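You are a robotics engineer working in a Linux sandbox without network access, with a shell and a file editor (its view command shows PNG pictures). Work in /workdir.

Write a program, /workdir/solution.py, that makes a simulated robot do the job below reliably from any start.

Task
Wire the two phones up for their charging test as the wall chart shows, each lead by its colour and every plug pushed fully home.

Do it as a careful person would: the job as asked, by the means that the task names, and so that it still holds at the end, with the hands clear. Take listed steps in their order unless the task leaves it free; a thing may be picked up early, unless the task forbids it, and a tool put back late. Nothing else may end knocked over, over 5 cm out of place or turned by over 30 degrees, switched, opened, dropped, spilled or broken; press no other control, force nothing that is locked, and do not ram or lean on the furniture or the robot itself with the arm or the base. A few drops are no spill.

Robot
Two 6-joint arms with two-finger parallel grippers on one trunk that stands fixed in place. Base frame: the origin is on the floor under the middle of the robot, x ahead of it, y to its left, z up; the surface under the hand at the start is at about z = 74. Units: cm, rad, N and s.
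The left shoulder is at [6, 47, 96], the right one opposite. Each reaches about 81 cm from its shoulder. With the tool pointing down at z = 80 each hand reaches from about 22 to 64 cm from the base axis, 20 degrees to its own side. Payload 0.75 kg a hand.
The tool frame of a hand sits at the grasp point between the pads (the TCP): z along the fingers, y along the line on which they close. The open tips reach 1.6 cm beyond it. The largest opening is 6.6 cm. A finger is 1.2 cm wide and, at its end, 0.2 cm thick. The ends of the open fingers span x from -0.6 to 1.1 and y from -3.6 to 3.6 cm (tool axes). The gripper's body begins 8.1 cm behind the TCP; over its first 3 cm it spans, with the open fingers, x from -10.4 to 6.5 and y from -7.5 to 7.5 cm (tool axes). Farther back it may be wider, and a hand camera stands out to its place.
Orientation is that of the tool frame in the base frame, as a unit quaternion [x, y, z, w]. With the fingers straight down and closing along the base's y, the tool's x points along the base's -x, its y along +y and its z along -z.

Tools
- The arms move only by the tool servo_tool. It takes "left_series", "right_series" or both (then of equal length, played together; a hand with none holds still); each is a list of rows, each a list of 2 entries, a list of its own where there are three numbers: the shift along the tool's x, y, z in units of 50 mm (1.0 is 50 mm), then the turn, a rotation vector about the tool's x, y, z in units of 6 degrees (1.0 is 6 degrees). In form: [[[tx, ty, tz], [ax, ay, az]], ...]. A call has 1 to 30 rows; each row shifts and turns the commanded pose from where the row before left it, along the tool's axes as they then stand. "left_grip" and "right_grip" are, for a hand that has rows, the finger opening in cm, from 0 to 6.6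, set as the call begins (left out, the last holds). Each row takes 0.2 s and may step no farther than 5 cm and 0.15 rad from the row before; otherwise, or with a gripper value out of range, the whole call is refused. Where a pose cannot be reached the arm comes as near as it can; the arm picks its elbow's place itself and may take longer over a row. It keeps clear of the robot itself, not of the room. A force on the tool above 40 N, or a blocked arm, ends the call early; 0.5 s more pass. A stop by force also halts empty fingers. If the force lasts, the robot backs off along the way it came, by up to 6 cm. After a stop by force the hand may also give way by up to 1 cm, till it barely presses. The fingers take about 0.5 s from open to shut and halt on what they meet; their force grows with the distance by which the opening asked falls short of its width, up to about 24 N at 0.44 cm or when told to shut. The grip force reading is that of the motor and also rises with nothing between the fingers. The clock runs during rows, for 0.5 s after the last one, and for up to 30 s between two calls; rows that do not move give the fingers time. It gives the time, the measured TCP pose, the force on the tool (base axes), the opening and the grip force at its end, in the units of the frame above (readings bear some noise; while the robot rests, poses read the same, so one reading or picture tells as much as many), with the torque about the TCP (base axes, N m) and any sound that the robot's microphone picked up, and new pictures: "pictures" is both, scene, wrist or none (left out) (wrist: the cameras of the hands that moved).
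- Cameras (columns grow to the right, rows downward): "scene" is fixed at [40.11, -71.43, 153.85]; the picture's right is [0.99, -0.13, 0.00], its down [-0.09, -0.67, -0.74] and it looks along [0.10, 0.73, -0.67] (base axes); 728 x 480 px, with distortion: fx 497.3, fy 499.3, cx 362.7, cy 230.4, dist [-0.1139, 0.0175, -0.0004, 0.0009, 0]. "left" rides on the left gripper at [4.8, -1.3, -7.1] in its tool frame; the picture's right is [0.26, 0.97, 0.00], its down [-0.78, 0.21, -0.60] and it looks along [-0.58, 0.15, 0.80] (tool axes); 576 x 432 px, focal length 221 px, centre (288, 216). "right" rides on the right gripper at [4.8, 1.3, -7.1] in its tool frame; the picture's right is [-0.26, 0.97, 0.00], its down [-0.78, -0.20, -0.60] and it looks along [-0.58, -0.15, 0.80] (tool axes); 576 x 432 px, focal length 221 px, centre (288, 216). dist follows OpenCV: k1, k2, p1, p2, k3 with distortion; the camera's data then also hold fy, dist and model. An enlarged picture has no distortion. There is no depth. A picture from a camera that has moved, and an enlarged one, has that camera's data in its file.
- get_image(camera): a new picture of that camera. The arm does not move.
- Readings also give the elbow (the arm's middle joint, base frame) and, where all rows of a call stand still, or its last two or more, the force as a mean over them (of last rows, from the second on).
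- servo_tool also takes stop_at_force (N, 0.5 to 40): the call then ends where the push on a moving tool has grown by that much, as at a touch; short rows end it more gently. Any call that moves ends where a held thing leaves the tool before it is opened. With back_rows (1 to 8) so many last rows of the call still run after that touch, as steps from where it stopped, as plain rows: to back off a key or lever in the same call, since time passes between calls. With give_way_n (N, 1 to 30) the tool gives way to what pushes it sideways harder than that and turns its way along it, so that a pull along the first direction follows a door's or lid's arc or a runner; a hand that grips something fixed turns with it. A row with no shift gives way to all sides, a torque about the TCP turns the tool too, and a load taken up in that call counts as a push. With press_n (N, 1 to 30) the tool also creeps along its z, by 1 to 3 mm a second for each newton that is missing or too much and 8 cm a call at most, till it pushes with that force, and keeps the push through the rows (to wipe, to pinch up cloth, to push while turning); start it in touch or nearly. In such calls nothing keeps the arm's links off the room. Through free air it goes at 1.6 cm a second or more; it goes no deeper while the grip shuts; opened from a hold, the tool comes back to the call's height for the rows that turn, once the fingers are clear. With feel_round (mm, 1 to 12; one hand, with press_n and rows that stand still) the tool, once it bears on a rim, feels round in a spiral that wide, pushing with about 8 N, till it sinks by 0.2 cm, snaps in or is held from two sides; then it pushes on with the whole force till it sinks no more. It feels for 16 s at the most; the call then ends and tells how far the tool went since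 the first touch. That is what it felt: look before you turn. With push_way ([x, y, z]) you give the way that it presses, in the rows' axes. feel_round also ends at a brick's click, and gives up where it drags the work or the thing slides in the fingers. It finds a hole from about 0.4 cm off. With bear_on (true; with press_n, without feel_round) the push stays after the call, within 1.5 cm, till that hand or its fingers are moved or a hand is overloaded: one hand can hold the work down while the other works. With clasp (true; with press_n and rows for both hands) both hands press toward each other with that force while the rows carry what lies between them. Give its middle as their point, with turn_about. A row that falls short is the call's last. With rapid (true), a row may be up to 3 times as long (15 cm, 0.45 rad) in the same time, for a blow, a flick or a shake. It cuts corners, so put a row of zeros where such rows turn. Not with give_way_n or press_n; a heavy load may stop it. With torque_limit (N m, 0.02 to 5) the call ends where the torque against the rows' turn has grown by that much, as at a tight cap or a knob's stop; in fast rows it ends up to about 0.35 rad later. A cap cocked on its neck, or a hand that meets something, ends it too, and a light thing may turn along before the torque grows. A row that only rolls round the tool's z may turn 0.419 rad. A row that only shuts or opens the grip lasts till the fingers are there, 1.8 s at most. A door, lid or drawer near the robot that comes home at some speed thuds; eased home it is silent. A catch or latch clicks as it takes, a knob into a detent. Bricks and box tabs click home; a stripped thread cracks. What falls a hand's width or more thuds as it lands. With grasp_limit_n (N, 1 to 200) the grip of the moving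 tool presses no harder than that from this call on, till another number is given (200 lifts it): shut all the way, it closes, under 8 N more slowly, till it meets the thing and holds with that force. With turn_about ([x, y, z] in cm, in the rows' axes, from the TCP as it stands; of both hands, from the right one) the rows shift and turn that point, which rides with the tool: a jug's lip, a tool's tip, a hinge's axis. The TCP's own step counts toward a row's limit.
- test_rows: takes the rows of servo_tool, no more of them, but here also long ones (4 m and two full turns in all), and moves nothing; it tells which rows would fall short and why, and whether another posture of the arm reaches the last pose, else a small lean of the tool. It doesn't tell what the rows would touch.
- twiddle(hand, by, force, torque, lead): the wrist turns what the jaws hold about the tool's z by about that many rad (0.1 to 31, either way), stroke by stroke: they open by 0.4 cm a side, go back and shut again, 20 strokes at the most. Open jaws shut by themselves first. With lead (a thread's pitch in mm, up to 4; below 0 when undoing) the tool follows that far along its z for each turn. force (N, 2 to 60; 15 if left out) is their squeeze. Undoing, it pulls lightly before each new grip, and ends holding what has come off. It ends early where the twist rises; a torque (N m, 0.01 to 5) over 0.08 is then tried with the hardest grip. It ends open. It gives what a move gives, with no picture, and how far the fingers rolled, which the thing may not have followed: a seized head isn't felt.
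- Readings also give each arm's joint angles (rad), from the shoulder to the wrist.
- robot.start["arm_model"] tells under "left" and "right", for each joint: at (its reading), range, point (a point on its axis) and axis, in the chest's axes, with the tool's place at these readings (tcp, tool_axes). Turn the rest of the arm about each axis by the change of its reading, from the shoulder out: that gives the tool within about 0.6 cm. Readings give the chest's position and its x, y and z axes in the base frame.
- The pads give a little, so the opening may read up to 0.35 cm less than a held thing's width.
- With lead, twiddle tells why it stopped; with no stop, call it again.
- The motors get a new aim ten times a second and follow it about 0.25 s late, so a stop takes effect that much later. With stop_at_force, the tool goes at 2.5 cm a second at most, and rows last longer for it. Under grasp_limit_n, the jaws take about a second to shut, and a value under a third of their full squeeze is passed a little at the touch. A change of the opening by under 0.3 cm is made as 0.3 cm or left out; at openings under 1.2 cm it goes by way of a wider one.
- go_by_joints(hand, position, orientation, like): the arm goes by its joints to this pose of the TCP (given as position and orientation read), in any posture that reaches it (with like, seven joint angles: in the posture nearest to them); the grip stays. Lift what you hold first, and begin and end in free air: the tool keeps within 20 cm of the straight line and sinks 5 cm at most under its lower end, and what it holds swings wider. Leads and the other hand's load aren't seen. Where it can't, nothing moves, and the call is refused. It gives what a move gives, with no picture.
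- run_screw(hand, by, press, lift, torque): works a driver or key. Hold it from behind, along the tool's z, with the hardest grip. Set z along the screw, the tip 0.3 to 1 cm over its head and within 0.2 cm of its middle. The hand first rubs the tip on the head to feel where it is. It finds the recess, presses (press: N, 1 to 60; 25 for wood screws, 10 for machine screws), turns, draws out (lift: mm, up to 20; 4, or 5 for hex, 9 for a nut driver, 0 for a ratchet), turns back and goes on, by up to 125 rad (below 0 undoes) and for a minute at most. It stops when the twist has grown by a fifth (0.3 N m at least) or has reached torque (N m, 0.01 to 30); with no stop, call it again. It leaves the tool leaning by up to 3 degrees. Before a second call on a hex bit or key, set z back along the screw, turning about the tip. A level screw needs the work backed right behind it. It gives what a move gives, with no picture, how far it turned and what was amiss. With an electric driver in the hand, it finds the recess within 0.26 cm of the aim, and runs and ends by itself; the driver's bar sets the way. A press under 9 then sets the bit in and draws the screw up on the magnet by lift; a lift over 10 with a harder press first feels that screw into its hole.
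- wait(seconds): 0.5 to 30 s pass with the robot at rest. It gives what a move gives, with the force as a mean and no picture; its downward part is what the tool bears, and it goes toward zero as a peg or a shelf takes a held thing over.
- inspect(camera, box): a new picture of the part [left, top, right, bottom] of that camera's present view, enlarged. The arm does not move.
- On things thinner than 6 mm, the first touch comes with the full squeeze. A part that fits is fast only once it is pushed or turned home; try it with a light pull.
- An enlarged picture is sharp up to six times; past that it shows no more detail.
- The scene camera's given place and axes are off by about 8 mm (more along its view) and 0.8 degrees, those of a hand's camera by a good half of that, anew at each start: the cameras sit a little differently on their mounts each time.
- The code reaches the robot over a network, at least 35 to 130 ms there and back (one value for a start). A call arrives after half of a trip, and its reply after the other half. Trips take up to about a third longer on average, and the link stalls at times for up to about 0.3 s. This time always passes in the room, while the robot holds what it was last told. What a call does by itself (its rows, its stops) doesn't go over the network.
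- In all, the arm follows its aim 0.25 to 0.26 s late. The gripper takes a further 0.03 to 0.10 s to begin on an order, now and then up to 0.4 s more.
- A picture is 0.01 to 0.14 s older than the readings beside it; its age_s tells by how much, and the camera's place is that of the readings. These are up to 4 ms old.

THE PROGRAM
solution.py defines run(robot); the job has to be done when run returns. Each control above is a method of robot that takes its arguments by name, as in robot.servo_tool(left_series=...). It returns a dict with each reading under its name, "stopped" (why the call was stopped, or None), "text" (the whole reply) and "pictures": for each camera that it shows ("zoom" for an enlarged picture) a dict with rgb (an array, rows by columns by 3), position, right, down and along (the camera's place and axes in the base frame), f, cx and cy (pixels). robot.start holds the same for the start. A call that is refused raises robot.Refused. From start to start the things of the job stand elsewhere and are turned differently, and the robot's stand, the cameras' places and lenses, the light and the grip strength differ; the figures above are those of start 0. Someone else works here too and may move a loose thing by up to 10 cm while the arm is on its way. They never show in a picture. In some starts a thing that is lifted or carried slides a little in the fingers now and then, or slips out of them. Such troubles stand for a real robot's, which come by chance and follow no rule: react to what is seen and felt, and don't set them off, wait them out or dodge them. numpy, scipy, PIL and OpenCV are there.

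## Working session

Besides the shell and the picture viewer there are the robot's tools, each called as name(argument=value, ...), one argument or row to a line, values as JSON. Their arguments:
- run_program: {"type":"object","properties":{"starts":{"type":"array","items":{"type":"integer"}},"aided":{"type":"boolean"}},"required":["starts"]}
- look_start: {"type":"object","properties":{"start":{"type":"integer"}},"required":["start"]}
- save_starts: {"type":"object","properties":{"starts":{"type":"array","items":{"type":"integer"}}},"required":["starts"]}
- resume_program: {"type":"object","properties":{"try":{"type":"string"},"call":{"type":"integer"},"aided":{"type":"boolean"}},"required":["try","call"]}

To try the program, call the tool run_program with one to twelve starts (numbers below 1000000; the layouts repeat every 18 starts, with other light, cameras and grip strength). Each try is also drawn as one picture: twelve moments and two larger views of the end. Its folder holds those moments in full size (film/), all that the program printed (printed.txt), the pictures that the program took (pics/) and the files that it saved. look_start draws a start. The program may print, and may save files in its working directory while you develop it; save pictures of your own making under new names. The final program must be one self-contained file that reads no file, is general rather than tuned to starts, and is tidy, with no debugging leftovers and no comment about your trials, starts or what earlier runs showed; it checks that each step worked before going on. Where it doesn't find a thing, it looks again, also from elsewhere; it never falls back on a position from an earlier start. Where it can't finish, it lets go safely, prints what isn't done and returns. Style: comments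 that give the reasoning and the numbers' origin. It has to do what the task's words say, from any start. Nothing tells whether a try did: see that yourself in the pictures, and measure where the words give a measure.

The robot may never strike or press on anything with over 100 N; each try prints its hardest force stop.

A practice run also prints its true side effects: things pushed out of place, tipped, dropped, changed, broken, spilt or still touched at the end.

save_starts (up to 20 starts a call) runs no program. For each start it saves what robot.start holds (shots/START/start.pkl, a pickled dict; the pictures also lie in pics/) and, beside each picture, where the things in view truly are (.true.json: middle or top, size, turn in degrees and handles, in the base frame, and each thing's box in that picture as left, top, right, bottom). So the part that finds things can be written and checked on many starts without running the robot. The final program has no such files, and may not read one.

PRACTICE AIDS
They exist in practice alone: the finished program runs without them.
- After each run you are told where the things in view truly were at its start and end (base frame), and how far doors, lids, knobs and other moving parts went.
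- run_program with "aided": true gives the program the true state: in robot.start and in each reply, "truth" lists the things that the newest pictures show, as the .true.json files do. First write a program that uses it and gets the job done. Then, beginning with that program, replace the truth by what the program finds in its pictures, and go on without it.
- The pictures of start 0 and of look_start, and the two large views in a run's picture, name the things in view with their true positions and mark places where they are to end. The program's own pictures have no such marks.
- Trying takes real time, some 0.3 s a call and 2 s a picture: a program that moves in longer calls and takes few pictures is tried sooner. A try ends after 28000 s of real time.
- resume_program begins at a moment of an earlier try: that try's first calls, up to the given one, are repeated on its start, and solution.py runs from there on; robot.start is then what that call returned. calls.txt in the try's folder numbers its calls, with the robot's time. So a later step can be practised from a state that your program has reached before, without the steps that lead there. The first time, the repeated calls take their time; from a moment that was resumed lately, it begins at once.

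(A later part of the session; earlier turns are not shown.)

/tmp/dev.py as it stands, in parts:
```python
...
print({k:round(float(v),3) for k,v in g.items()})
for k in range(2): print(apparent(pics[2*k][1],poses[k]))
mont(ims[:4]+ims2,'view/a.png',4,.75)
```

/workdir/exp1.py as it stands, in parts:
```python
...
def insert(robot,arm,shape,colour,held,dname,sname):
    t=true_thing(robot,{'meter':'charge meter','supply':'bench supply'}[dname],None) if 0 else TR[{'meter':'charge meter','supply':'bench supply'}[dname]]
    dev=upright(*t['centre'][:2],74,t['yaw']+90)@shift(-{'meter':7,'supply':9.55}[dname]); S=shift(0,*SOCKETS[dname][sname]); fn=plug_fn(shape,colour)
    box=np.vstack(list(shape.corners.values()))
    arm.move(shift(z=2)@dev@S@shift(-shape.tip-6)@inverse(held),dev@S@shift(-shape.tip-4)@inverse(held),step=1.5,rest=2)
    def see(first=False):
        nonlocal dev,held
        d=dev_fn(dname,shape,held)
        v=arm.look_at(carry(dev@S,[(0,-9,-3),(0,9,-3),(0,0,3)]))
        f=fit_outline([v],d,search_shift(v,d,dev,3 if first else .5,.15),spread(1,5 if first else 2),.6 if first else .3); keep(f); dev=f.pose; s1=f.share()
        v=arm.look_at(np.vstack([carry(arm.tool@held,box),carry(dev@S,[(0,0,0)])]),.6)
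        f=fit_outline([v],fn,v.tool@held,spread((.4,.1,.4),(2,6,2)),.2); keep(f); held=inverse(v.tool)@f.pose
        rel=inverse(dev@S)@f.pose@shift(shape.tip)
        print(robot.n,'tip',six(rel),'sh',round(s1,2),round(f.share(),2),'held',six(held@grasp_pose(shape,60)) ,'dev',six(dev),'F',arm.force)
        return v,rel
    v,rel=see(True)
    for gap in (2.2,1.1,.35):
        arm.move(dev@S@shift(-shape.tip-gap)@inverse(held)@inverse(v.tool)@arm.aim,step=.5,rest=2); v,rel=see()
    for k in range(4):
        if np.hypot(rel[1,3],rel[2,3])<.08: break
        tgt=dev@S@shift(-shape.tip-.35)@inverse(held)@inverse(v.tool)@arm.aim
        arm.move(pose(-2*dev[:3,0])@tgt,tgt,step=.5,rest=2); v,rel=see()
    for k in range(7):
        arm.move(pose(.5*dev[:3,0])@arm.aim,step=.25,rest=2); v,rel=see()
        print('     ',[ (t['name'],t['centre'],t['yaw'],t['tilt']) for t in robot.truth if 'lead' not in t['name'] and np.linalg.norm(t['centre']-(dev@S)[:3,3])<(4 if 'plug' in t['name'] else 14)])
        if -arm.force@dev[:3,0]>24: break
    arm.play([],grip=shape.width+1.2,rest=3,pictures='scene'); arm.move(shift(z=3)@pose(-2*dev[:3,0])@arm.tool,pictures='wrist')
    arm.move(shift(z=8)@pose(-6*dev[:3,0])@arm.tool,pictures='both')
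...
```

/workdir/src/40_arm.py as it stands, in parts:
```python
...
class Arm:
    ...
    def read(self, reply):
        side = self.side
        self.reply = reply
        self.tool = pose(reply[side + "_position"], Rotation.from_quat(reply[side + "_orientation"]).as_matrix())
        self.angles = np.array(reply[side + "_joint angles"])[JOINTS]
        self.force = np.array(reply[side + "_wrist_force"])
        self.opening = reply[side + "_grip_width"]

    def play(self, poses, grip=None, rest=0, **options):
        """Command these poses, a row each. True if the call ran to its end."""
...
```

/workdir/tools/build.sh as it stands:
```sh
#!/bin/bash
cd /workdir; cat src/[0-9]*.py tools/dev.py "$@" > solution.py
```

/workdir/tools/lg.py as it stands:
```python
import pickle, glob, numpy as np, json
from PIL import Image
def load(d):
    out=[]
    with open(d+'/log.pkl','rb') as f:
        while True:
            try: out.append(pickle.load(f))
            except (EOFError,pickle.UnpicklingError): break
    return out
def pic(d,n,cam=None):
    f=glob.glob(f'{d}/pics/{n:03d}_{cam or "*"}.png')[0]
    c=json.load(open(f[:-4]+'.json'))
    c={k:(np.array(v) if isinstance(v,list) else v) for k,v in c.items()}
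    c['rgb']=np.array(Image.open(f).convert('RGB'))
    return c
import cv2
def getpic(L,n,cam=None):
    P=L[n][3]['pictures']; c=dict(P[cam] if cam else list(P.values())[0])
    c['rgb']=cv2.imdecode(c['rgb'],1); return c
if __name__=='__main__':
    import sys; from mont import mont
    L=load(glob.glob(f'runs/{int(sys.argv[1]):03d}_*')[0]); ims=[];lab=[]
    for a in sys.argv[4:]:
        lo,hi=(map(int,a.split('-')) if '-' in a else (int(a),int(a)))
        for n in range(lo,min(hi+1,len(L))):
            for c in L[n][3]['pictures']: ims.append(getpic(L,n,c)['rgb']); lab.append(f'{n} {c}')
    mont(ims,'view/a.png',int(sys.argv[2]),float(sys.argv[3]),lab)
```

```bash
cd /workdir && cat runs/005_start2/printed.txt | cut -c1-220 | head -80; python3 tools/dv.py 005_start2 4 0.7 0-40 || cat tools/dv.py
```

```text
left True [ 0.02 -0.39  0.78] [ 0.1  0.2 -0.4]
right True [-0.01  0.26 -0.23] [ 0.1 -0.1  0.3]
3 plug [ 39.95 -14.2   74.55] [ 0.9 -2.8 -6.3] share 1.0 tool vs grasp [ 1.12 -0.89  3.4 ] [-0.6  2.3 -2.8] F [1.6 0.7 0.9]
5 plug [ 39.79 -14.18  74.46] [ 1.2 -2.1 -6. ] share 0.99 tool vs grasp [0.2  0.1  1.36] [-0.3 -0.7 -0.4] F [1.5 0.9 2.4]
7 plug [ 39.74 -14.2   74.43] [ 1.1 -1.8 -5.9] share 0.99 tool vs grasp [0.03 0.17 0.1 ] [ 0.1 -1.  -0. ] F [-4.4 -2.3 12.2]
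width 1.58 33.3
9 held [-0.04 -0.01 -0.06] [0.  0.7 0.2] 0.87 [0.03 0.01 0.01 0.39 0.36 0.17]
11 held [-0.06 -0.01 -0.04] [0.  0.9 0.2] 0.95 [0.03 0.01 0.01 0.39 0.32 0.18]
14 tip [-4.26 -1.22  0.27] [-0.4  0.2 -1.6] sh 1.0 0.94 held [ 0.04 -0.02  0.  ] [-0.2  0.8 -0.1] dev [50.85 -8.14 73.96] [ 0.3 -0.2  1.5] F [-3.  -3.2  2.4]
17 tip [-1.77  0.05 -0.33] [-0.6  0.4 -0.8] sh 1.0 0.98 held [ 0.04 -0.02  0.01] [ 0.   0.7 -0.1] dev [50.41 -8.21 74.24] [ 0.6 -0.9  2.1] F [-3.4 -2.1  2.1]
20 tip [-1.16 -0.08 -0.24] [-0.1  0.7 -0.1] sh 1.0 0.95 held [ 0.04 -0.02  0.01] [ 0.1  0.7 -0.1] dev [50.43 -8.23 74.24] [ 0.6 -1.1  2.2] F [-3.1 -2.7  0.9]
23 tip [-0.38  0.21  0.28] [0.2 0.  0.3] sh 1.0 0.87 held [ 0.05 -0.01 -0.02] [ 0.1  0.9 -0. ] dev [50.44 -8.24 74.24] [ 0.6 -1.2  2.1] F [-3.3 -3.3  1.3]
26 tip [-0.25 -0.02 -0.04] [ 0.4 -0.   0. ] sh 1.0 0.9 held [ 0.05 -0.01 -0.02] [ 0.2  0.9 -0. ] dev [50.41 -8.26 74.22] [ 0.5 -1.2  2. ] F [-3.6 -3.   1.3]
29 tip [0.03 0.14 0.07] [ 0.2 -1.1  0.2] sh 1.0 0.87 held [ 0.08 -0.01 -0.04] [ 0.1 -0.4 -0.1] dev [50.42 -8.27 74.23] [ 0.6 -1.4  2.1] F [-6.9 -3.8  3.5]
      [('blue wide usb plug', [48.8, -16.9, 78.0], -90.0, 90), ('charge meter', [58.0, -9.5, 78.8], -90.0, 0)]
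32 tip [0.05 0.12 0.06] [-0.1 -0.9  0. ] sh 1.0 0.92 held [ 0.09 -0.01 -0.04] [ 0.2 -0.6 -0. ] dev [50.46 -8.26 74.24] [ 0.6 -1.5  2.1] F [-14.2  -8.6   8.1]
      [('blue wide usb plug', [48.8, -16.9, 78.0], -90.0, 90), ('charge meter', [58.0, -9.5, 78.8], -90.0, 0)]
35 tip [0.   0.12 0.05] [ 0.8 -9.2 -0.2] sh 0.97 0.98 held [ 0.32 -0.03 -0.14] [-0.7 -9.5  0.8] dev [50.51 -8.3  74.23] [ 0.5 -1.4  2. ] F [-17.3 -10.6   8.6]
      [('blue wide usb plug', [48.8, -16.9, 77.6], -91.0, 98), ('charge meter', [58.0, -9.5, 78.8], -90.0, 0)]
38 tip [-0.03  0.12  0.07] [  0.7 -19.1  -0. ] sh 0.97 0.96 held [ 0.63 -0.04 -0.21] [ -1.  -20.    0.8] dev [50.51 -8.33 74.21] [ 0.5 -1.5  1.9] F [-18.9 -10.1   5. ]
      [('blue wide usb plug', [48.9, -16.9, 77.3], -90.0, 107), ('charge meter', [58.0, -9.5, 78.8], -90.0, 0)]
41 tip [-0.04  0.1   0.06] [ -0.1 -29.    0. ] sh 0.97 0.92 held [ 0.95 -0.02 -0.22] [ -0.4 -30.3   0.7] dev [50.52 -8.34 74.22] [ 0.5 -1.5  2. ] F [-17.1 -10.1   3.4]
      [('blue wide usb plug', [49.0, -16.9, 76.9], -90.0, 118), ('charge meter', [58.0, -9.5, 78.8], -90.0, 0)]
44 tip [-0.    0.06  0.07] [ -1.1 -36.2  -0.4] sh 1.0 0.97 held [ 1.17 -0.   -0.18] [  0.7 -37.9   0.6] dev [50.54 -8.38 74.23] [ 0.5 -1.5  1.9] F [-20.1  -9.2   2.8]
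      [('blue wide usb plug', [49.2, -17.0, 76.7], -90.0, 125), ('charge meter', [58.0, -9.5, 78.8], -90.0, 0)]
47 tip [0.05 0.05 0.02] [ -2.1 -41.9  -1.3] sh 1.0 1.0 held [ 1.35  0.02 -0.12] [  1.4 -43.8   0.6] dev [50.75 -8.48 74.22] [ 0.4 -1.6  2.6] F [-19.6 -10.3   2.4]
      [('blue wide usb plug', [49.7, -17.0, 76.5], -89.0, 133), ('charge meter', [58.2, -9.5, 78.8], -89.0, 0)]
53 plug [47.89 12.56 74.17] [ 0.3  1.3 -8.4] share 0.92 tool vs grasp [-0.35 -1.06  3.83] [-0.5 -1.5 -4.6] F [0.1 0.3 1.9]
55 plug [48.01 12.62 74.24] [-0.5 -0.  -8.8] share 0.76 tool vs grasp [-0.43 -0.26  0.97] [ 1.1  1.6 -0.3] F [-1.8  3.2  1.4]
57 plug [48.09 12.62 74.25] [-0.4  0.  -8.8] share 0.71 tool vs grasp [ 0.2  -0.44  0.15] [-0.4 -0.6  0.4] F [-6.5  2.8 12.2]
width 0.99 32.8
59 held [-0.07 -0.09 -0.13] [-0.3  3.6 -1.3] 0.32 [0.26 0.06 0.08 1.35 2.92 1.21]
61 held [-0.35 -0.02  0.  ] [-0.7 -0.4 -1.1] 0.8 [0.04 0.01 0.02 0.89 0.54 0.35]
64 tip [-4.09 -0.54 -0.22] [-0.1 -3.  -2.9] sh 0.44 1.0 held [ 0.31  0.04 -0.15] [ 1.3 -0.4  0.5] dev [54.13  9.49 74.29] [-0.7  3.2 16.2] F [-4.   4.2  1.5]
67 tip [-2.24 -0.63 -0.03] [ 0.5 -0.5 -0.7] sh 0.38 1.0 held [ 0.31  0.04 -0.15] [ 1.3 -0.5  0.5] dev [53.92 10.01 74.35] [-1.1  3.4 16.7] F [-4.6  4.2  1. ]
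70 tip [-2.15  0.43  0.7 ] [-0.4  1.3 -0.4] sh 0.92 0.9 held [ 0.3   0.05 -0.13] [ 1.3 -0.8  0.5] dev [55.18  9.85 73.56] [-0.7  1.9 17.2] F [-2.4  1.5  1.4]
73 tip [ 0.    0.11 -0.22] [ 0.4  2.7 -0.4] sh 0.98 0.73 held [ 0.3   0.04 -0.13] [ 1.  -0.7  0.4] dev [54.97  9.81 73.77] [-0.2 -0.3 17.6] F [-5.2  5.   1.6]
76 tip [-0.41  0.11 -0.42] [ 0.6 -0.2  0.3] sh 1.0 0.85 held [ 0.29  0.05 -0.09] [ 0.7 -1.1  0.6] dev [54.99  9.89 73.78] [-0.4 -0.4 17.6] F [-3.   3.8 -0.3]
79 tip [-0.25 -0.12  0.28] [-0.6 -0.  -0.1] sh 1.0 0.85 held [ 0.3   0.04 -0.13] [ 1.1 -0.8  0.3] dev [55.    9.83 73.77] [-0.3 -0.4 17.6] F [-3.4  3.7  1. ]
82 tip [-0.36 -0.15  0.22] [-0.  -0.1 -0.2] sh 1.0 0.8 held [ 0.3   0.04 -0.13] [ 1.  -0.8  0.3] dev [54.99  9.85 73.75] [-0.3 -0.3 17.6] F [-4.1  4.7  1.6]
85 tip [-0.43 -0.02 -0.1 ] [-0.1  0.3  0.2] sh 1.0 0.82 held [ 0.3   0.04 -0.14] [ 0.8 -0.6  0.2] dev [55.02  9.86 73.74] [-0.3 -0.4 17.6] F [-4.4  3.9  0.8]
88 tip [ 0.09  0.03 -0.1 ] [-0.2  0.1  0.1] sh 1.0 0.73 held [ 0.3   0.04 -0.12] [ 1.  -0.8  0.2] dev [54.99  9.84 73.76] [-0.3 -0.4 17.6] F [-4.5  5.1  1.1]
      [('black banana plug', [51.2, 11.1, 77.9], -76.0, 90), ('bench supply', [63.8, 11.0, 81.5], -77.0, 0)]
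91 tip [ 0.23 -0.03 -0.14] [-0.1  0.3  0.2] sh 1.0 0.73 held [ 0.3   0.04 -0.12] [ 1.  -0.9  0.2] dev [55.01  9.82 73.76] [-0.3 -0.5 17.5] F [-7.3  6.8  4.3]
      [('black banana plug', [51.3, 11.1, 77.9], -76.0, 90), ('bench supply', [63.8, 11.0, 81.5], -77.0, 0)]
94 tip [ 0.22 -0.03 -0.14] [0.4 0.6 0.5] sh 1.0 0.72 held [ 0.3   0.04 -0.12] [ 0.8 -0.9 -0.1] dev [55.03  9.8  73.75] [-0.3 -0.5 17.5] F [-12.7   8.9   5.2]
      [('black banana plug', [51.3, 11.1, 77.9], -76.0, 90), ('bench supply', [63.8, 11.0, 81.5], -77.0, 0)]
97 tip [ 0.23 -0.04 -0.12] [ 0.6 -0.3  1.1] sh 1.0 0.67 held [ 0.32  0.03 -0.12] [ 0.5 -2.  -0.6] dev [55.03  9.78 73.74] [-0.4 -0.5 17.4] F [-17.2   9.5   8. ]
      [('black banana plug', [51.4, 11.1, 77.9], -75.0, 90), ('bench supply', [63.8, 11.0, 81.5], -77.0, 0)]
100 tip [ 0.21 -0.01 -0.14] [ 1.2 -4.4  2.1] sh 0.98 0.86 held [ 0.46  0.02 -0.15] [-0.2 -6.4 -1.4] dev [55.01  9.77 73.73] [-0.4 -0.5 17.4] F [-20.9  12.1   8.3]
      [('black banana plug', [51.4, 11.0, 77.7], -74.0, 95), ('bench supply', [63.8, 11.0, 81.5], -77.0, 0)]
103 tip [ 0.21 -0.01 -0.13] [  1.2 -10.    2.1] sh 1.0 0.85 held [ 0.63  0.03 -0.14] [  0.1 -12.4  -1.8] dev [55.01  9.76 73.73] [-0.5 -0.5 17.3] F [-22.5  12.1   6.9]
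      [('black banana plug', [51.4, 11.1, 77.5], -75.0, 100), ('bench supply', [63.8, 11.0, 81.5], -77.0, 0)]
106 tip [ 0.12 -0.06 -0.03] [  1.3 -19.4   2.3] sh 0.96 0.84 held [ 0.91  0.02 -0.12] [  0.7 -22.1  -2.2] dev [55.    9.71 73.75] [-0.9 -0.3 16.7] F [-24.   12.8   4.9]
      [('black banana plug', [51.5, 11.1, 77.1], -75.0, 108), ('bench supply', [63.8, 11.0, 81.5], -77.0, 0)]
import sys,glob; sys.path.insert(0,'/workdir/tools'); from mont import mont
d=glob.glob(f'/workdir/runs/{int(sys.argv[1]):03d}_*')[0]; fs=[]
for a in sys.argv[4:]:
    lo,hi=(map(int,a.split('-')) if '-' in a else (int(a),int(a)))
    fs+=[f for f in sorted(glob.glob(d+'/dbg/*.jpg')) if lo<=int(f[-8:-4])<=hi]
mont(fs,'/workdir/view/a.png',int(sys.argv[2]),float(sys.argv[3]),[f[-8:-4] for f in fs])Traceback (most recent call last):
  File "/workdir/tools/dv.py", line 2, in <module>
    d=glob.glob(f'/workdir/runs/{int(sys.argv[1]):03d}_*')[0]; fs=[]
                                 ~~~^^^^^^^^^^^^^
ValueError: invalid literal for int() with base 10: '005_start2'
```

View /workdir/runs/005_start2/film.png

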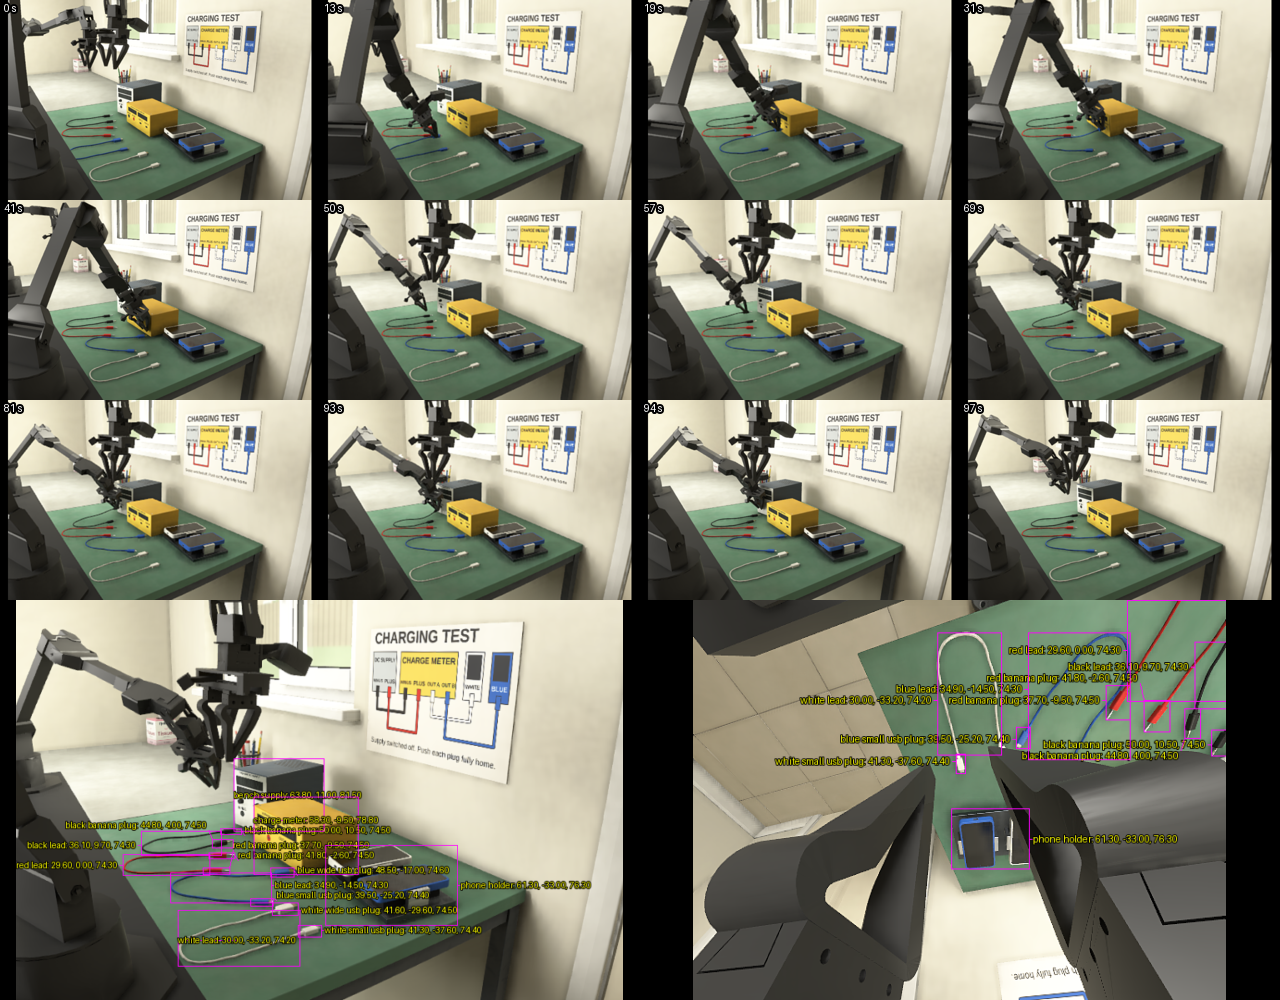

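```bash
cd /workdir && python3 tools/dv.py 5 3 0.85 9-29
```

```text
(no output)
```

View /workdir/view/a.png

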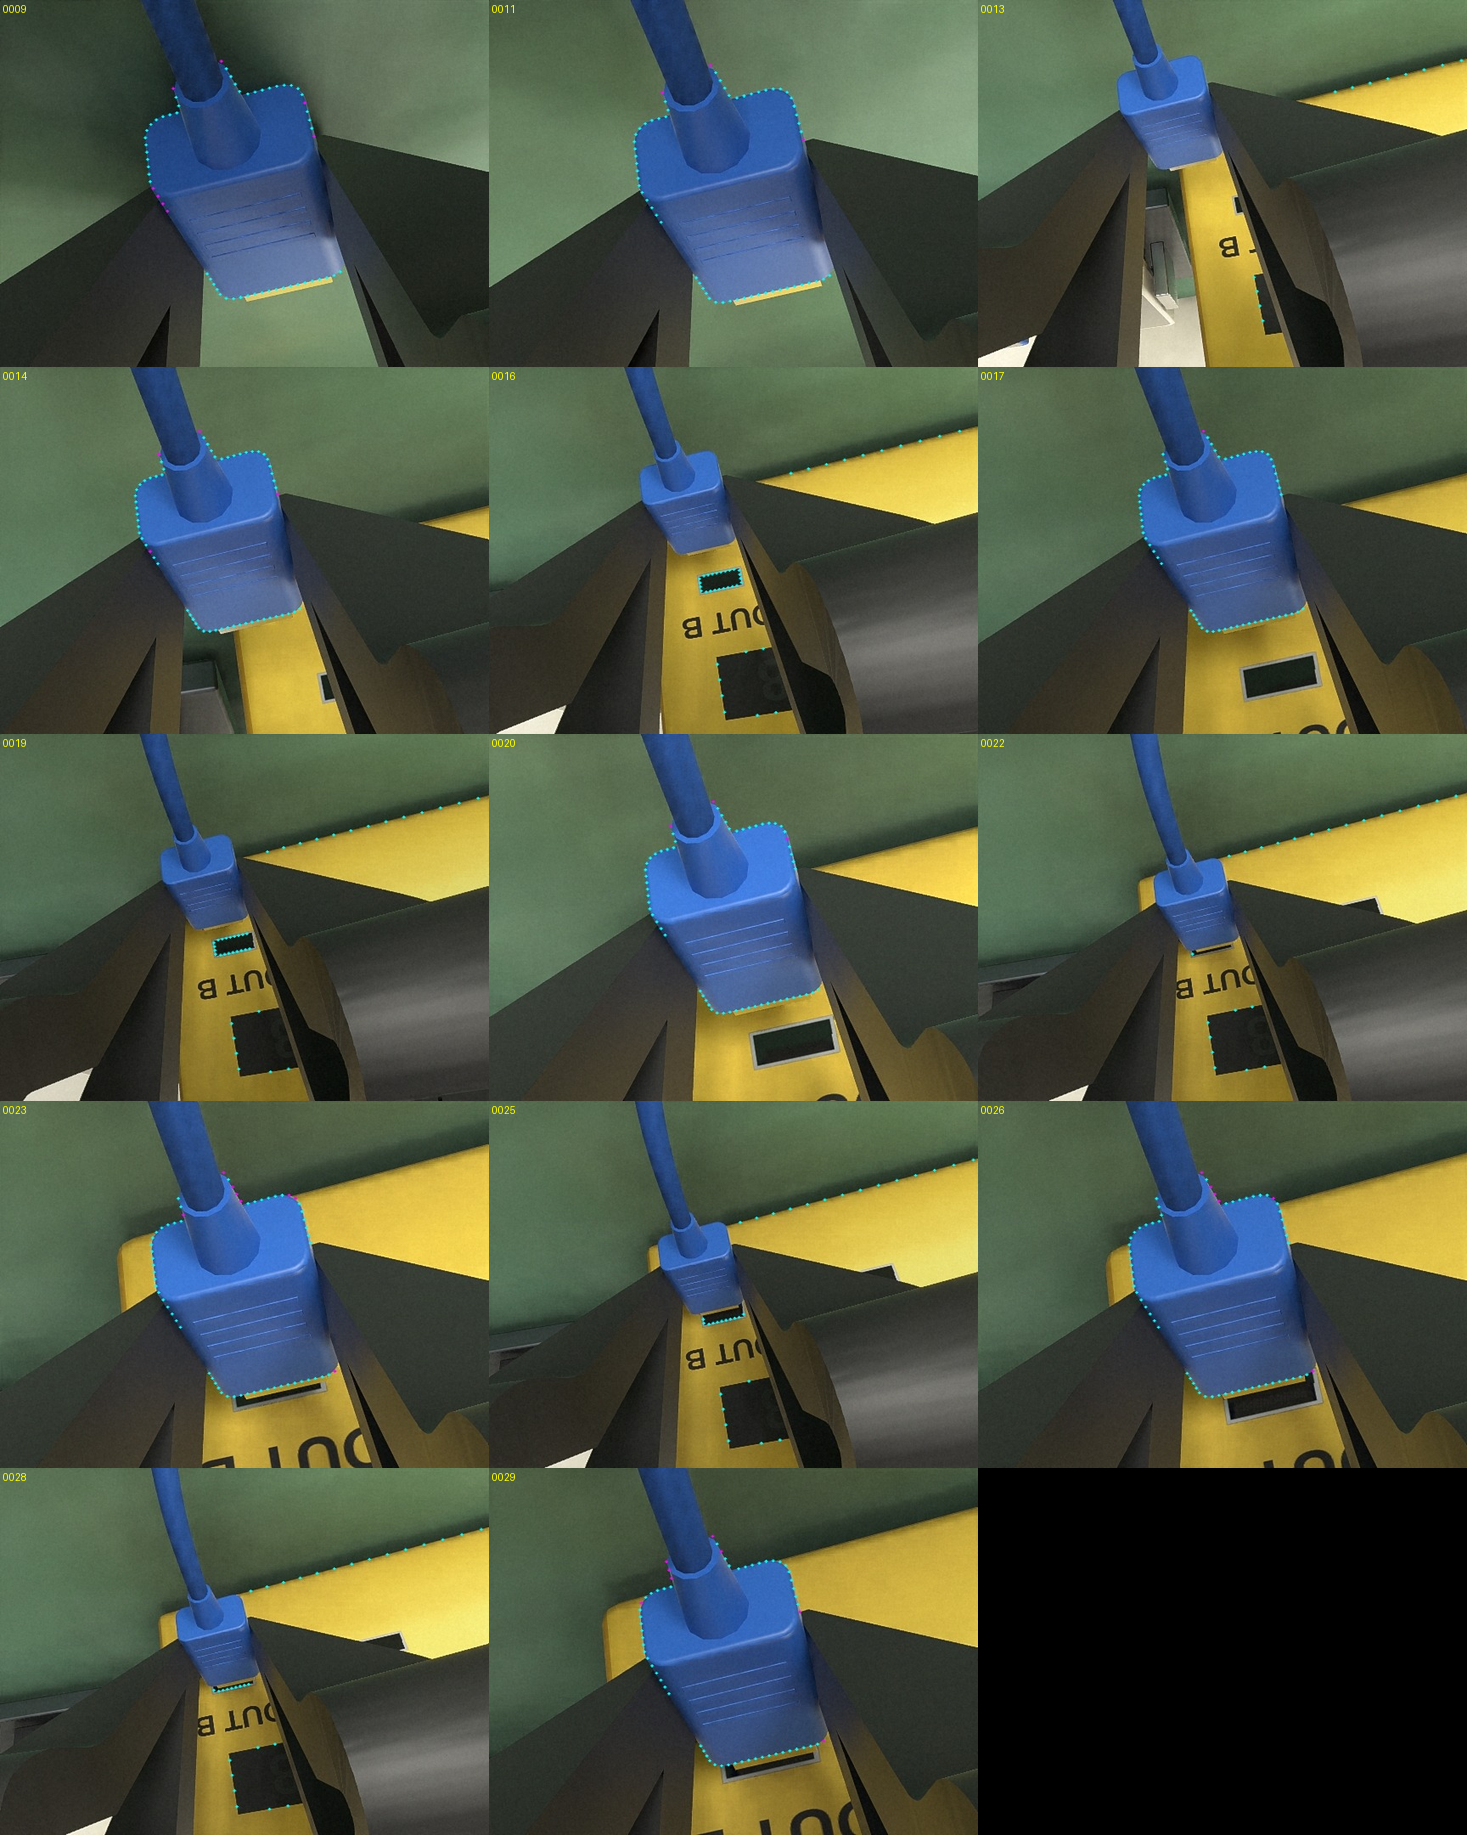

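```bash
cd /workdir && python3 - <<'E'
s=open('exp1.py').read()
a=s.index("    for k in range(7):"); b=s.index("    arm.play([],grip=shape.width+1.2")
s=s[:a]+'''    def tr(): print('     ',[ (t['name'],t['centre'],t['yaw'],t['tilt']) for t in robot.truth if 'lead' not in t['name'] and np.linalg.norm(t['centre']-(dev@S)[:3,3])<(4 if 'plug' in t['name'] else 14)])
    for press in (12,20):
        way=(arm.aim[:3,:3].T@dev[:3,0]).tolist()
        arm.play([],rest=10,press_n=press,push_way=way,**({'feel_round':3} if press==12 else {})); print(arm.reply['text']); arm.aim=arm.tool
        v,rel=see(); tr()
'''+s[b:]
s=s.replace("for k in range(4):\n        if np.hypot","for k in range(2):\n        if np.hypot")
open('exp1.py','w').write(s)
E
tools/build.sh exp1.py
```

```text
(no output)
```

run_program(
  starts=[2],
  aided=true,
)

```text
start 2: the program ran to its end; ended at 91 s after 76 calls; force stops 1, the hardest at 40 N; side effects: none; picture: runs/006_start2/film.png
truly, at the start (base frame, cm): red lead middle [29.6, 0.0, 74.3]; red banana plug middle [41.8, -2.6, 74.5], turned -121.0 degrees; red banana plug middle [37.7, -9.5, 74.5], turned -121.0 degrees; black lead middle [34.0, 10.6, 74.3]; black banana plug middle [46.4, 11.9, 74.5], turned -103.0 degrees; black banana plug middle [44.7, 4.1, 74.5], turned -103.0 degrees; blue lead middle [27.1, -17.4, 74.2]; blue wide usb plug middle [39.0, -15.1, 74.5], turned -99.0 degrees; blue small usb plug middle [37.8, -23.0, 74.4], turned -99.0 degrees; white lead middle [30.0, -33.2, 74.2]; white wide usb plug middle [41.6, -29.6, 74.5], turned -92.0 degrees; white small usb plug middle [41.3, -37.6, 74.4], turned -92.0 degrees; charge meter middle [58.0, -9.5, 78.8], turned -90.0 degrees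; bench supply middle [63.8, 11.0, 81.5], turned -77.0 degrees; phone holder middle [61.3, -33.0, 76.3], turned -98.0 degrees
truly, at the end (base frame, cm): red lead middle [29.6, 0.0, 74.3]; red banana plug middle [41.8, -2.6, 74.5], turned -121.0 degrees; red banana plug middle [37.7, -9.5, 74.5], turned -121.0 degrees; black lead middle [37.6, 9.3, 75.2]; black banana plug middle [52.3, 11.4, 78.0], turned -77.0 degrees; black banana plug middle [44.9, 4.0, 74.5], turned -86.0 degrees; blue lead middle [35.8, -16.0, 75.0]; blue wide usb plug middle [50.1, -17.4, 77.9], turned -88.0 degrees; blue small usb plug middle [39.9, -25.7, 74.4], turned -123.0 degrees; white lead middle [30.0, -33.2, 74.2]; white wide usb plug middle [41.6, -29.6, 74.5], turned -92.0 degrees; white small usb plug middle [41.3, -37.6, 74.4], turned -92.0 degrees; bench supply middle [63.8, 11.0, 81.5], turned -77.0 degrees; charge meter middle [58.3, -9.6, 78.8], turned -88.0 degrees; phone holder middle [61.3, -33.0, 76.3], turned -98.0 degrees
31]
right_torque: [-0.04, 0.03, 0.0]
right_grip_width: 2.88
right_grip_force: 0.1
right_joint angles: [0.412, -0.298, 0.0, 1.979, 0.021, 1.424, 0.398]
right_elbow: [3.08, -48.29, 126.41]
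left joints allow a turn about the tool's z of: [4.363, -1.571]
the left tool went since the first touch: [0.77, 0.24, 0.03]
chest position: [0.01, -0.0, 96.02]
chest axes: [[1.0, 0.0, 0.0], [0.0, 1.0, 0.0], [0.0, 0.0, 1.0]]
stopped in row 10 (left hand): it sank and bears again, or is held from two sides; the commanded pose is now the measured one
70 tip [1.16 0.   0.31] [ 1.5 -4.  -0.8] sh 1.0 0.67 held [ 0.34 -0.02 -0.15] [-1.  -3.8  0.6] dev [55.02  9.75 73.77] [-0.2 -0.2 17.7] F [-1.5  1.   1.6]
      [('black banana plug', [52.3, 11.4, 78.0], -77.0, 89), ('bench supply', [63.8, 11.0, 81.5], -77.0, 0)]
   [71] ['stops so far: 1, the hardest at 40 N', 'stopped in row 10 (left hand): the force on the tool passed its limit at 40 N (the readings are from after the stop); the commanded pose is now the measured one']
clock: 86.4
left_position: [52.27, 11.98, 79.03]
left_orientation: [-0.14, 0.959, 0.053, 0.242]
left_wrist_force: [-1.3, 3.1, 2.0]
left_mean force: [-21.53, 13.1, 9.14]
left_torque: [-0.03, -0.06, -0.02]
left_grip_width: 0.99
left_grip_force: 33.0
left_joint angles: [0.799, 0.883, 0.0, 1.169, -0.567, 0.958, 1.391]
left_elbow: [24.79, 27.69, 110.42]
right_position: [30.98, -35.66, 103.17]
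right_orientation: [-0.005, 1.0, 0.017, 0.013]
right_wrist_force: [0.3, -0.1, 1.0]
right_mean force: [0.24, 0.28, 0.1]
right_torque: [-0.01, 0.05, -0.01]
right_grip_width: 2.88
right_grip_force: 0.0
right_joint angles: [0.412, -0.298, 0.0, 1.979, 0.021, 1.424, 0.398]
right_elbow: [3.08, -48.29, 126.41]
left joints allow a turn about the tool's z of: [4.363, -1.571]
chest position: [0.01, -0.0, 96.02]
chest axes: [[1.0, -0.0001, 0.0001], [0.0001, 1.0, 0.0], [-0.0001, 0.0, 1.0]]
stops so far: 1, the hardest at 40 N
stopped in row 10 (left hand): the force on the tool passed its limit at 40 N (the readings are from after the stop); the commanded pose is now the measured one
73 tip [ 1.14 -0.07  0.58] [ 3.6 -8.3 -0.9] sh 1.0 0.49 held [ 0.5  -0.05 -0.31] [-1.3 -9.9  0.8] dev [55.    9.73 73.76] [-0.1 -0.1 17.7] F [-1.3  3.1  2. ]
      [('black banana plug', [52.4, 11.4, 78.0], -76.0, 91), ('bench supply', [63.8, 11.0, 81.5], -77.0, 0)]
   [74] ['stops so far: 1, the hardest at 40 N']
   [75] ['stops so far: 1, the hardest at 40 N']
   [76] ['stops so far: 1, the hardest at 40 N']
```

```bash
cd /workdir && cat runs/006_start2/printed.txt | cut -c1-400
```

```text
left True [ 0.02 -0.39  0.78] [ 0.1  0.2 -0.4]
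right True [-0.01  0.26 -0.23] [ 0.1 -0.1  0.3]
3 plug [ 39.95 -14.23  74.55] [ 0.9 -2.8 -6.3] share 1.0 tool vs grasp [ 1.11 -0.93  3.43] [-0.9  2.2 -2.9] F [0.2 1.4 1.7]
5 plug [ 39.76 -14.19  74.47] [ 1.2 -2.  -6. ] share 0.99 tool vs grasp [0.2  0.17 1.33] [-0.1 -0.7 -0.2] F [0.1 1.  1.2]
7 plug [ 39.76 -14.23  74.45] [ 1.1 -1.8 -5.9] share 0.98 tool vs grasp [0.03 0.21 0.1 ] [ 0.3 -0.9  0.2] F [-5.4 -2.6 13. ]
width 1.58 33.0
9 held [-0.07 -0.02 -0.08] [-0.2  0.9 -0.1] 0.9 [0.03 0.01 0.01 0.4  0.33 0.18]
11 held [-0.08 -0.02 -0.07] [-0.2  0.9 -0. ] 0.9 [0.03 0.01 0.01 0.39 0.31 0.18]
14 tip [-4.3  -1.3   0.19] [-0.3  0.2 -1.8] sh 1.0 0.94 held [ 0.07 -0.01  0.01] [ 0.2  0.9 -0.1] dev [50.81 -8.14 73.97] [ 0.3 -0.1  1.5] F [-2.8 -3.   2.6]
17 tip [-1.75  0.06 -0.18] [-0.6  0.4 -0.6] sh 1.0 0.97 held [ 0.07 -0.01  0.01] [0.4 0.9 0. ] dev [50.41 -8.21 74.24] [ 0.6 -0.8  2. ] F [-3.4 -2.   2.1]
20 tip [-1.09  0.08 -0.07] [ 0.1  0.7 -0. ] sh 1.0 0.97 held [ 0.07 -0.01  0.01] [0.4 0.9 0. ] dev [50.43 -8.23 74.23] [ 0.7 -1.1  2.2] F [-3.  -2.7  1.6]
23 tip [-0.33  0.16  0.1 ] [0.2 0.2 0.2] sh 1.0 0.94 held [ 0.08 -0.   -0.  ] [0.4 1.  0. ] dev [50.44 -8.25 74.24] [ 0.6 -1.3  2.1] F [-2.9 -2.4  1. ]
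26 tip [-0.32 -0.16 -0.01] [ 0.  -0.1 -0.1] sh 1.0 0.92 held [ 0.08 -0.   -0.01] [0.4 1.  0. ] dev [50.36 -8.23 74.21] [ 0.6 -1.3  2.1] F [-3.6 -3.   1.3]
29 tip [-0.4   0.07 -0.05] [-0.1 -0.1  0. ] sh 1.0 0.92 held [ 0.08 -0.   -0.01] [0.4 1.  0.1] dev [50.39 -8.24 74.23] [ 0.6 -1.2  2.1] F [-3.4 -2.6  1.2]
   [30] ['the right tool went since the first touch: [1.11, -0.43, 0.05]', 'stopped in row 10 (right hand): it sank and bears again, or is held from two sides; the commanded pose is now the measured one']
clock: 43.4
left_position: [29.83, 35.1, 103.75]
left_orientation: [-0.003, 1.0, -0.007, -0.003]
left_wrist_force: [1.0, 0.0, 0.9]
left_mean force: [0.97, -0.76, 0.02]
left_torque: [0.06, 0.08, 0.0]
left_grip_width: 6.6
left_grip_force: 0.1
left_joint angles: [0.452, -0.304, 0.0, 1.963, 0.016, 1.48, 0.456]
left_elbow: [3.01, 48.4, 126.4]
right_position: [49.16, -16.41, 79.46]
right_orientation: [-0.019, 0.965, 0.008, 0.26]
right_wrist_force: [2.9, 1.7, -2.6]
right_mean force: [-11.36, -4.9, 3.7]
right_torque: [-0.04, 0.09, 0.0]
right_grip_width: 1.58
right_grip_force: 33.3
right_joint angles: [0.737, 0.627, 0.0, 1.676, -0.689, 0.522, 1.248]
right_elbow: [22.61, -31.9, 116.8]
right joints allow a turn about the tool's z of: [1.745, -4.189]
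the right tool went since the first touch: [1.11, -0.43, 0.05]
chest position: [0.02, 0.02, 96.0]
chest axes: [[1.0, 0.0, -0.0001], [0.0, 1.0, 0.0], [0.0001, 0.0, 1.0]]
stopped in row 10 (right hand): it sank and bears again, or is held from two sides; the commanded pose is now the measured one
32 tip [0.57 0.06 0.1 ] [ 0.3 -2.5 -0.8] sh 1.0 0.86 held [ 0.21 -0.01 -0.08] [-0.2 -3.8 -0.1] dev [50.83 -8.74 74.2 ] [ 0.2 -1.4  3.4] F [ 2.9  1.7 -2.6]
      [('blue wide usb plug', [49.9, -17.3, 78.0], -90.0, 91), ('charge meter', [58.3, -9.6, 78.8], -88.0, 0)]
   [33] ['heard: snap']
clock: 46.3
left_position: [29.83, 35.1, 103.75]
left_orientation: [-0.003, 1.0, -0.008, -0.003]
left_wrist_force: [0.4, 0.3, 1.1]
left_mean force: [0.55, -0.28, 0.37]
left_torque: [0.02, 0.05, 0.01]
left_grip_width: 6.6
left_grip_force: 0.0
left_joint angles: [0.452, -0.304, 0.0, 1.963, 0.016, 1.48, 0.456]
left_elbow: [3.01, 48.4, 126.4]
right_position: [49.69, -16.43, 79.25]
right_orientation: [-0.023, 0.969, -0.005, 0.246]
right_wrist_force: [-21.6, -11.6, 12.5]
right_mean force: [-19.47, -11.56, 10.52]
right_torque: [-0.21, 0.17, -0.04]
right_grip_width: 1.58
right_grip_force: 33.3
right_joint angles: [0.73, 0.653, 0.0, 1.62, -0.62, 0.574, 1.157]
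right_elbow: [23.1, -31.71, 116.2]
right joints allow a turn about the tool's z of: [1.92, -4.189]
chest position: [-0.07, -0.02, 95.99]
chest axes: [[1.0, 0.0, 0.0007], [0.0, 1.0, 0.0002], [-0.0007, -0.0002, 1.0]]
heard: snap
35 tip [0.83 0.08 0.13] [-0.4 -7.1 -0.4] sh 1.0 0.95 held [ 0.42 -0.04 -0.18] [ -1.3 -10.5   0.1] dev [50.98 -8.8  74.18] [ 0.3 -1.7  3.5] F [-21.6 -11.6  12.5]
      [('blue wide usb plug', [50.1, -17.3, 77.8], -89.0, 96), ('charge meter', [58.3, -9.6, 78.8], -88.0, 0)]
41 plug [48.02 12.63 74.1 ] [ 6.3 -1.  -8.4] share 0.76 tool vs grasp [-0.49 -0.53  3.64] [-6.8  0.3 -4.1] F [-0.8  0.4  1.5]
43 plug [48.06 12.62 74.28] [-0.5 -0.5 -8.8] share 0.74 tool vs grasp [-0.03  0.11  0.9 ] [6.9 0.3 0. ] F [-2.2  3.6  2.4]
45 plug [48.15 12.62 74.25] [-0.6 -0.6 -9.1] share 0.62 tool vs grasp [ 0.13 -0.75  0.18] [ 0.3 -0.5  0. ] F [-4.2  2.5 13.2]
width 0.99 33.0
47 held [-0.22 -0.03 -0.16] [ 0.4  0.8 -1.7] 0.73 [0.05 0.02 0.02 0.81 0.62 0.47]
49 held [-0.27 -0.02 -0.14] [ 0.3  1.3 -1.2] 0.79 [0.04 0.02 0.02 0.83 0.55 0.38]
52 tip [-4.13 -0.17 -0.57] [-0.2 -1.7 -3.9] sh 0.45 1.0 held [ 0.25  0.02 -0.03] [0.3 1.5 1. ] dev [54.19  9.51 74.24] [-0.3  2.4 17.4] F [-3.1  3.8  1.2]
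55 tip [-2.91 -0.5   0.52] [ 0.6  2.2 -0.2] sh 0.98 1.0 held [ 0.25  0.02 -0.03] [0.3 1.3 0.9] dev [54.92 10.03 73.75] [-0.4 -0.1 17.5] F [-3.8  3.8  1.8]
58 tip [-1.   -0.16  0.33] [-0.4  0.  -0.4] sh 1.0 0.85 held [0.24 0.03 0.01] [0.4 1.  0.9] dev [55.02  9.94 73.75] [-0.3 -0.5 17.7] F [-0.2  0.7  0.7]
61 tip [-0.44  0.33 -0.4 ] [ 0.2 -0.1  0.2] sh 1.0 0.78 held [0.23 0.03 0.04] [0.  0.7 1. ] dev [55.02  9.91 73.79] [-0.2 -0.4 17.9] F [-4.6  4.3  2.2]
64 tip [-0.34  0.05  0.13] [0.2 0.3 0.3] sh 1.0 0.83 held [ 0.25  0.02 -0.01] [0.1 1.2 0.8] dev [55.02  9.87 73.78] [-0.3 -0.4 17.7] F [-3.9  3.9  0.8]
67 tip [-0.39  0.2  -0.31] [ 0.2  0.1 -0. ] sh 1.0 0.82 held [0.23 0.03 0.03] [0.1 0.9 0.8] dev [55.01  9.9  73.81] [-0.3 -0.4 17.8] F [-4.   2.8  1.3]
   [68] ['the left tool went since the first touch: [0.77, 0.24, 0.03]', 'stopped in row 10 (left hand): it sank and bears again, or is held from two sides; the commanded pose is now the measured one']
clock: 83.4
left_position: [52.15, 12.04, 79.1]
left_orientation: [-0.143, 0.954, 0.039, 0.259]
left_wrist_force: [-1.5, 1.0, 1.6]
left_mean force: [-10.13, 5.32, 3.63]
left_torque: [-0.03, -0.07, -0.04]
left_grip_width: 0.99
left_grip_force: 33.4
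left_joint angles: [0.805, 0.855, 0.0, 1.232, -0.616, 0.895, 1.456]
left_elbow: [24.41, 27.9, 111.19]
right_position: [30.98, -35.66, 103.17]
right_orientation: [-0.005, 1.0, 0.017, 0.013]
right_wrist_force: [0.4, 0.2, 1.6]
right_mean force: [0.26, 0.45, -0.31]
right_torque: [-0.04, 0.03, 0.0]
right_grip_width: 2.88
right_grip_force: 0.1
right_joint angles: [0.412, -0.298, 0.0, 1.979, 0.021, 1.424, 0.398]
right_elbow: [3.08, -48.29, 126.41]
left joints allow a turn about the tool's z of: [4.363, -1.571]
the left tool went since the first touch: [0.77, 0.24, 0.03]
chest position: [0.01, -0.0, 96.02]
chest axes: [[1.0, 0.0, 0.0], [0.0, 1.0, 0.0], [0.0, 0.0, 1.0]]
stopped in row 10 (left hand): it sank and bears again, or is held from two sides; the commanded pose is now the measured one
70 tip [1.16 0.   0.31] [ 1.5 -4.  -0.8] sh 1.0 0.67 held [ 0.34 -0.02 -0.15] [-1.  -3.8  0.6] dev [55.02  9.75 73.77] [-0.2 -0.2 17.7] F [-1.5  1.   1.6]
      [('black banana plug', [52.3, 11.4, 78.0], -77.0, 89), ('bench supply', [63.8, 11.0, 81.5], -77.0, 0)]
   [71] ['stops so far: 1, the hardest at 40 N', 'stopped in row 10 (left hand): the force on the tool passed its limit at 40 N (the readings are from after the stop); the commanded pose is now the measured one']
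clock: 86.4
left_position: [52.27, 11.98, 79.03]
left_orientation: [-0.14, 0.959, 0.053, 0.242]
left_wrist_force: [-1.3, 3.1, 2.0]
left_mean force: [-21.53, 13.1, 9.14]
left_torque: [-0.03, -0.06, -0.02]
left_grip_width: 0.99
left_grip_force: 33.0
left_joint angles: [0.799, 0.883, 0.0, 1.169, -0.567, 0.958, 1.391]
left_elbow: [24.79, 27.69, 110.42]
right_position: [30.98, -35.66, 103.17]
right_orientation: [-0.005, 1.0, 0.017, 0.013]
right_wrist_force: [0.3, -0.1, 1.0]
right_mean force: [0.24, 0.28, 0.1]
right_torque: [-0.01, 0.05, -0.01]
right_grip_width: 2.88
right_grip_force: 0.0
right_joint angles: [0.412, -0.298, 0.0, 1.979, 0.021, 1.424, 0.398]
right_elbow: [3.08, -48.29, 126.41]
left joints allow a turn about the tool's z of: [4.363, -1.571]
chest position: [0.01, -0.0, 96.02]
chest axes: [[1.0, -0.0001, 0.0001], [0.0001, 1.0, 0.0], [-0.0001, 0.0, 1.0]]
stops so far: 1, the hardest at 40 N
stopped in row 10 (left hand): the force on the tool passed its limit at 40 N (the readings are from after the stop); the commanded pose is now the measured one
73 tip [ 1.14 -0.07  0.58] [ 3.6 -8.3 -0.9] sh 1.0 0.49 held [ 0.5  -0.05 -0.31] [-1.3 -9.9  0.8] dev [55.    9.73 73.76] [-0.1 -0.1 17.7] F [-1.3  3.1  2. ]
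      [('black banana plug', [52.4, 11.4, 78.0], -76.0, 91), ('bench supply', [63.8, 11.0, 81.5], -77.0, 0)]
   [74] ['stops so far: 1, the hardest at 40 N']
   [75] ['stops so far: 1, the hardest at 40 N']
   [76] ['stops so far: 1, the hardest at 40 N']
```

```bash
cd /workdir && python3 tools/dv.py 6 3 0.85 51-73; cp view/a.png view/b.png; python3 tools/lg.py 6 3 0.85 36-38 74-76
```

```text
(no output)
```

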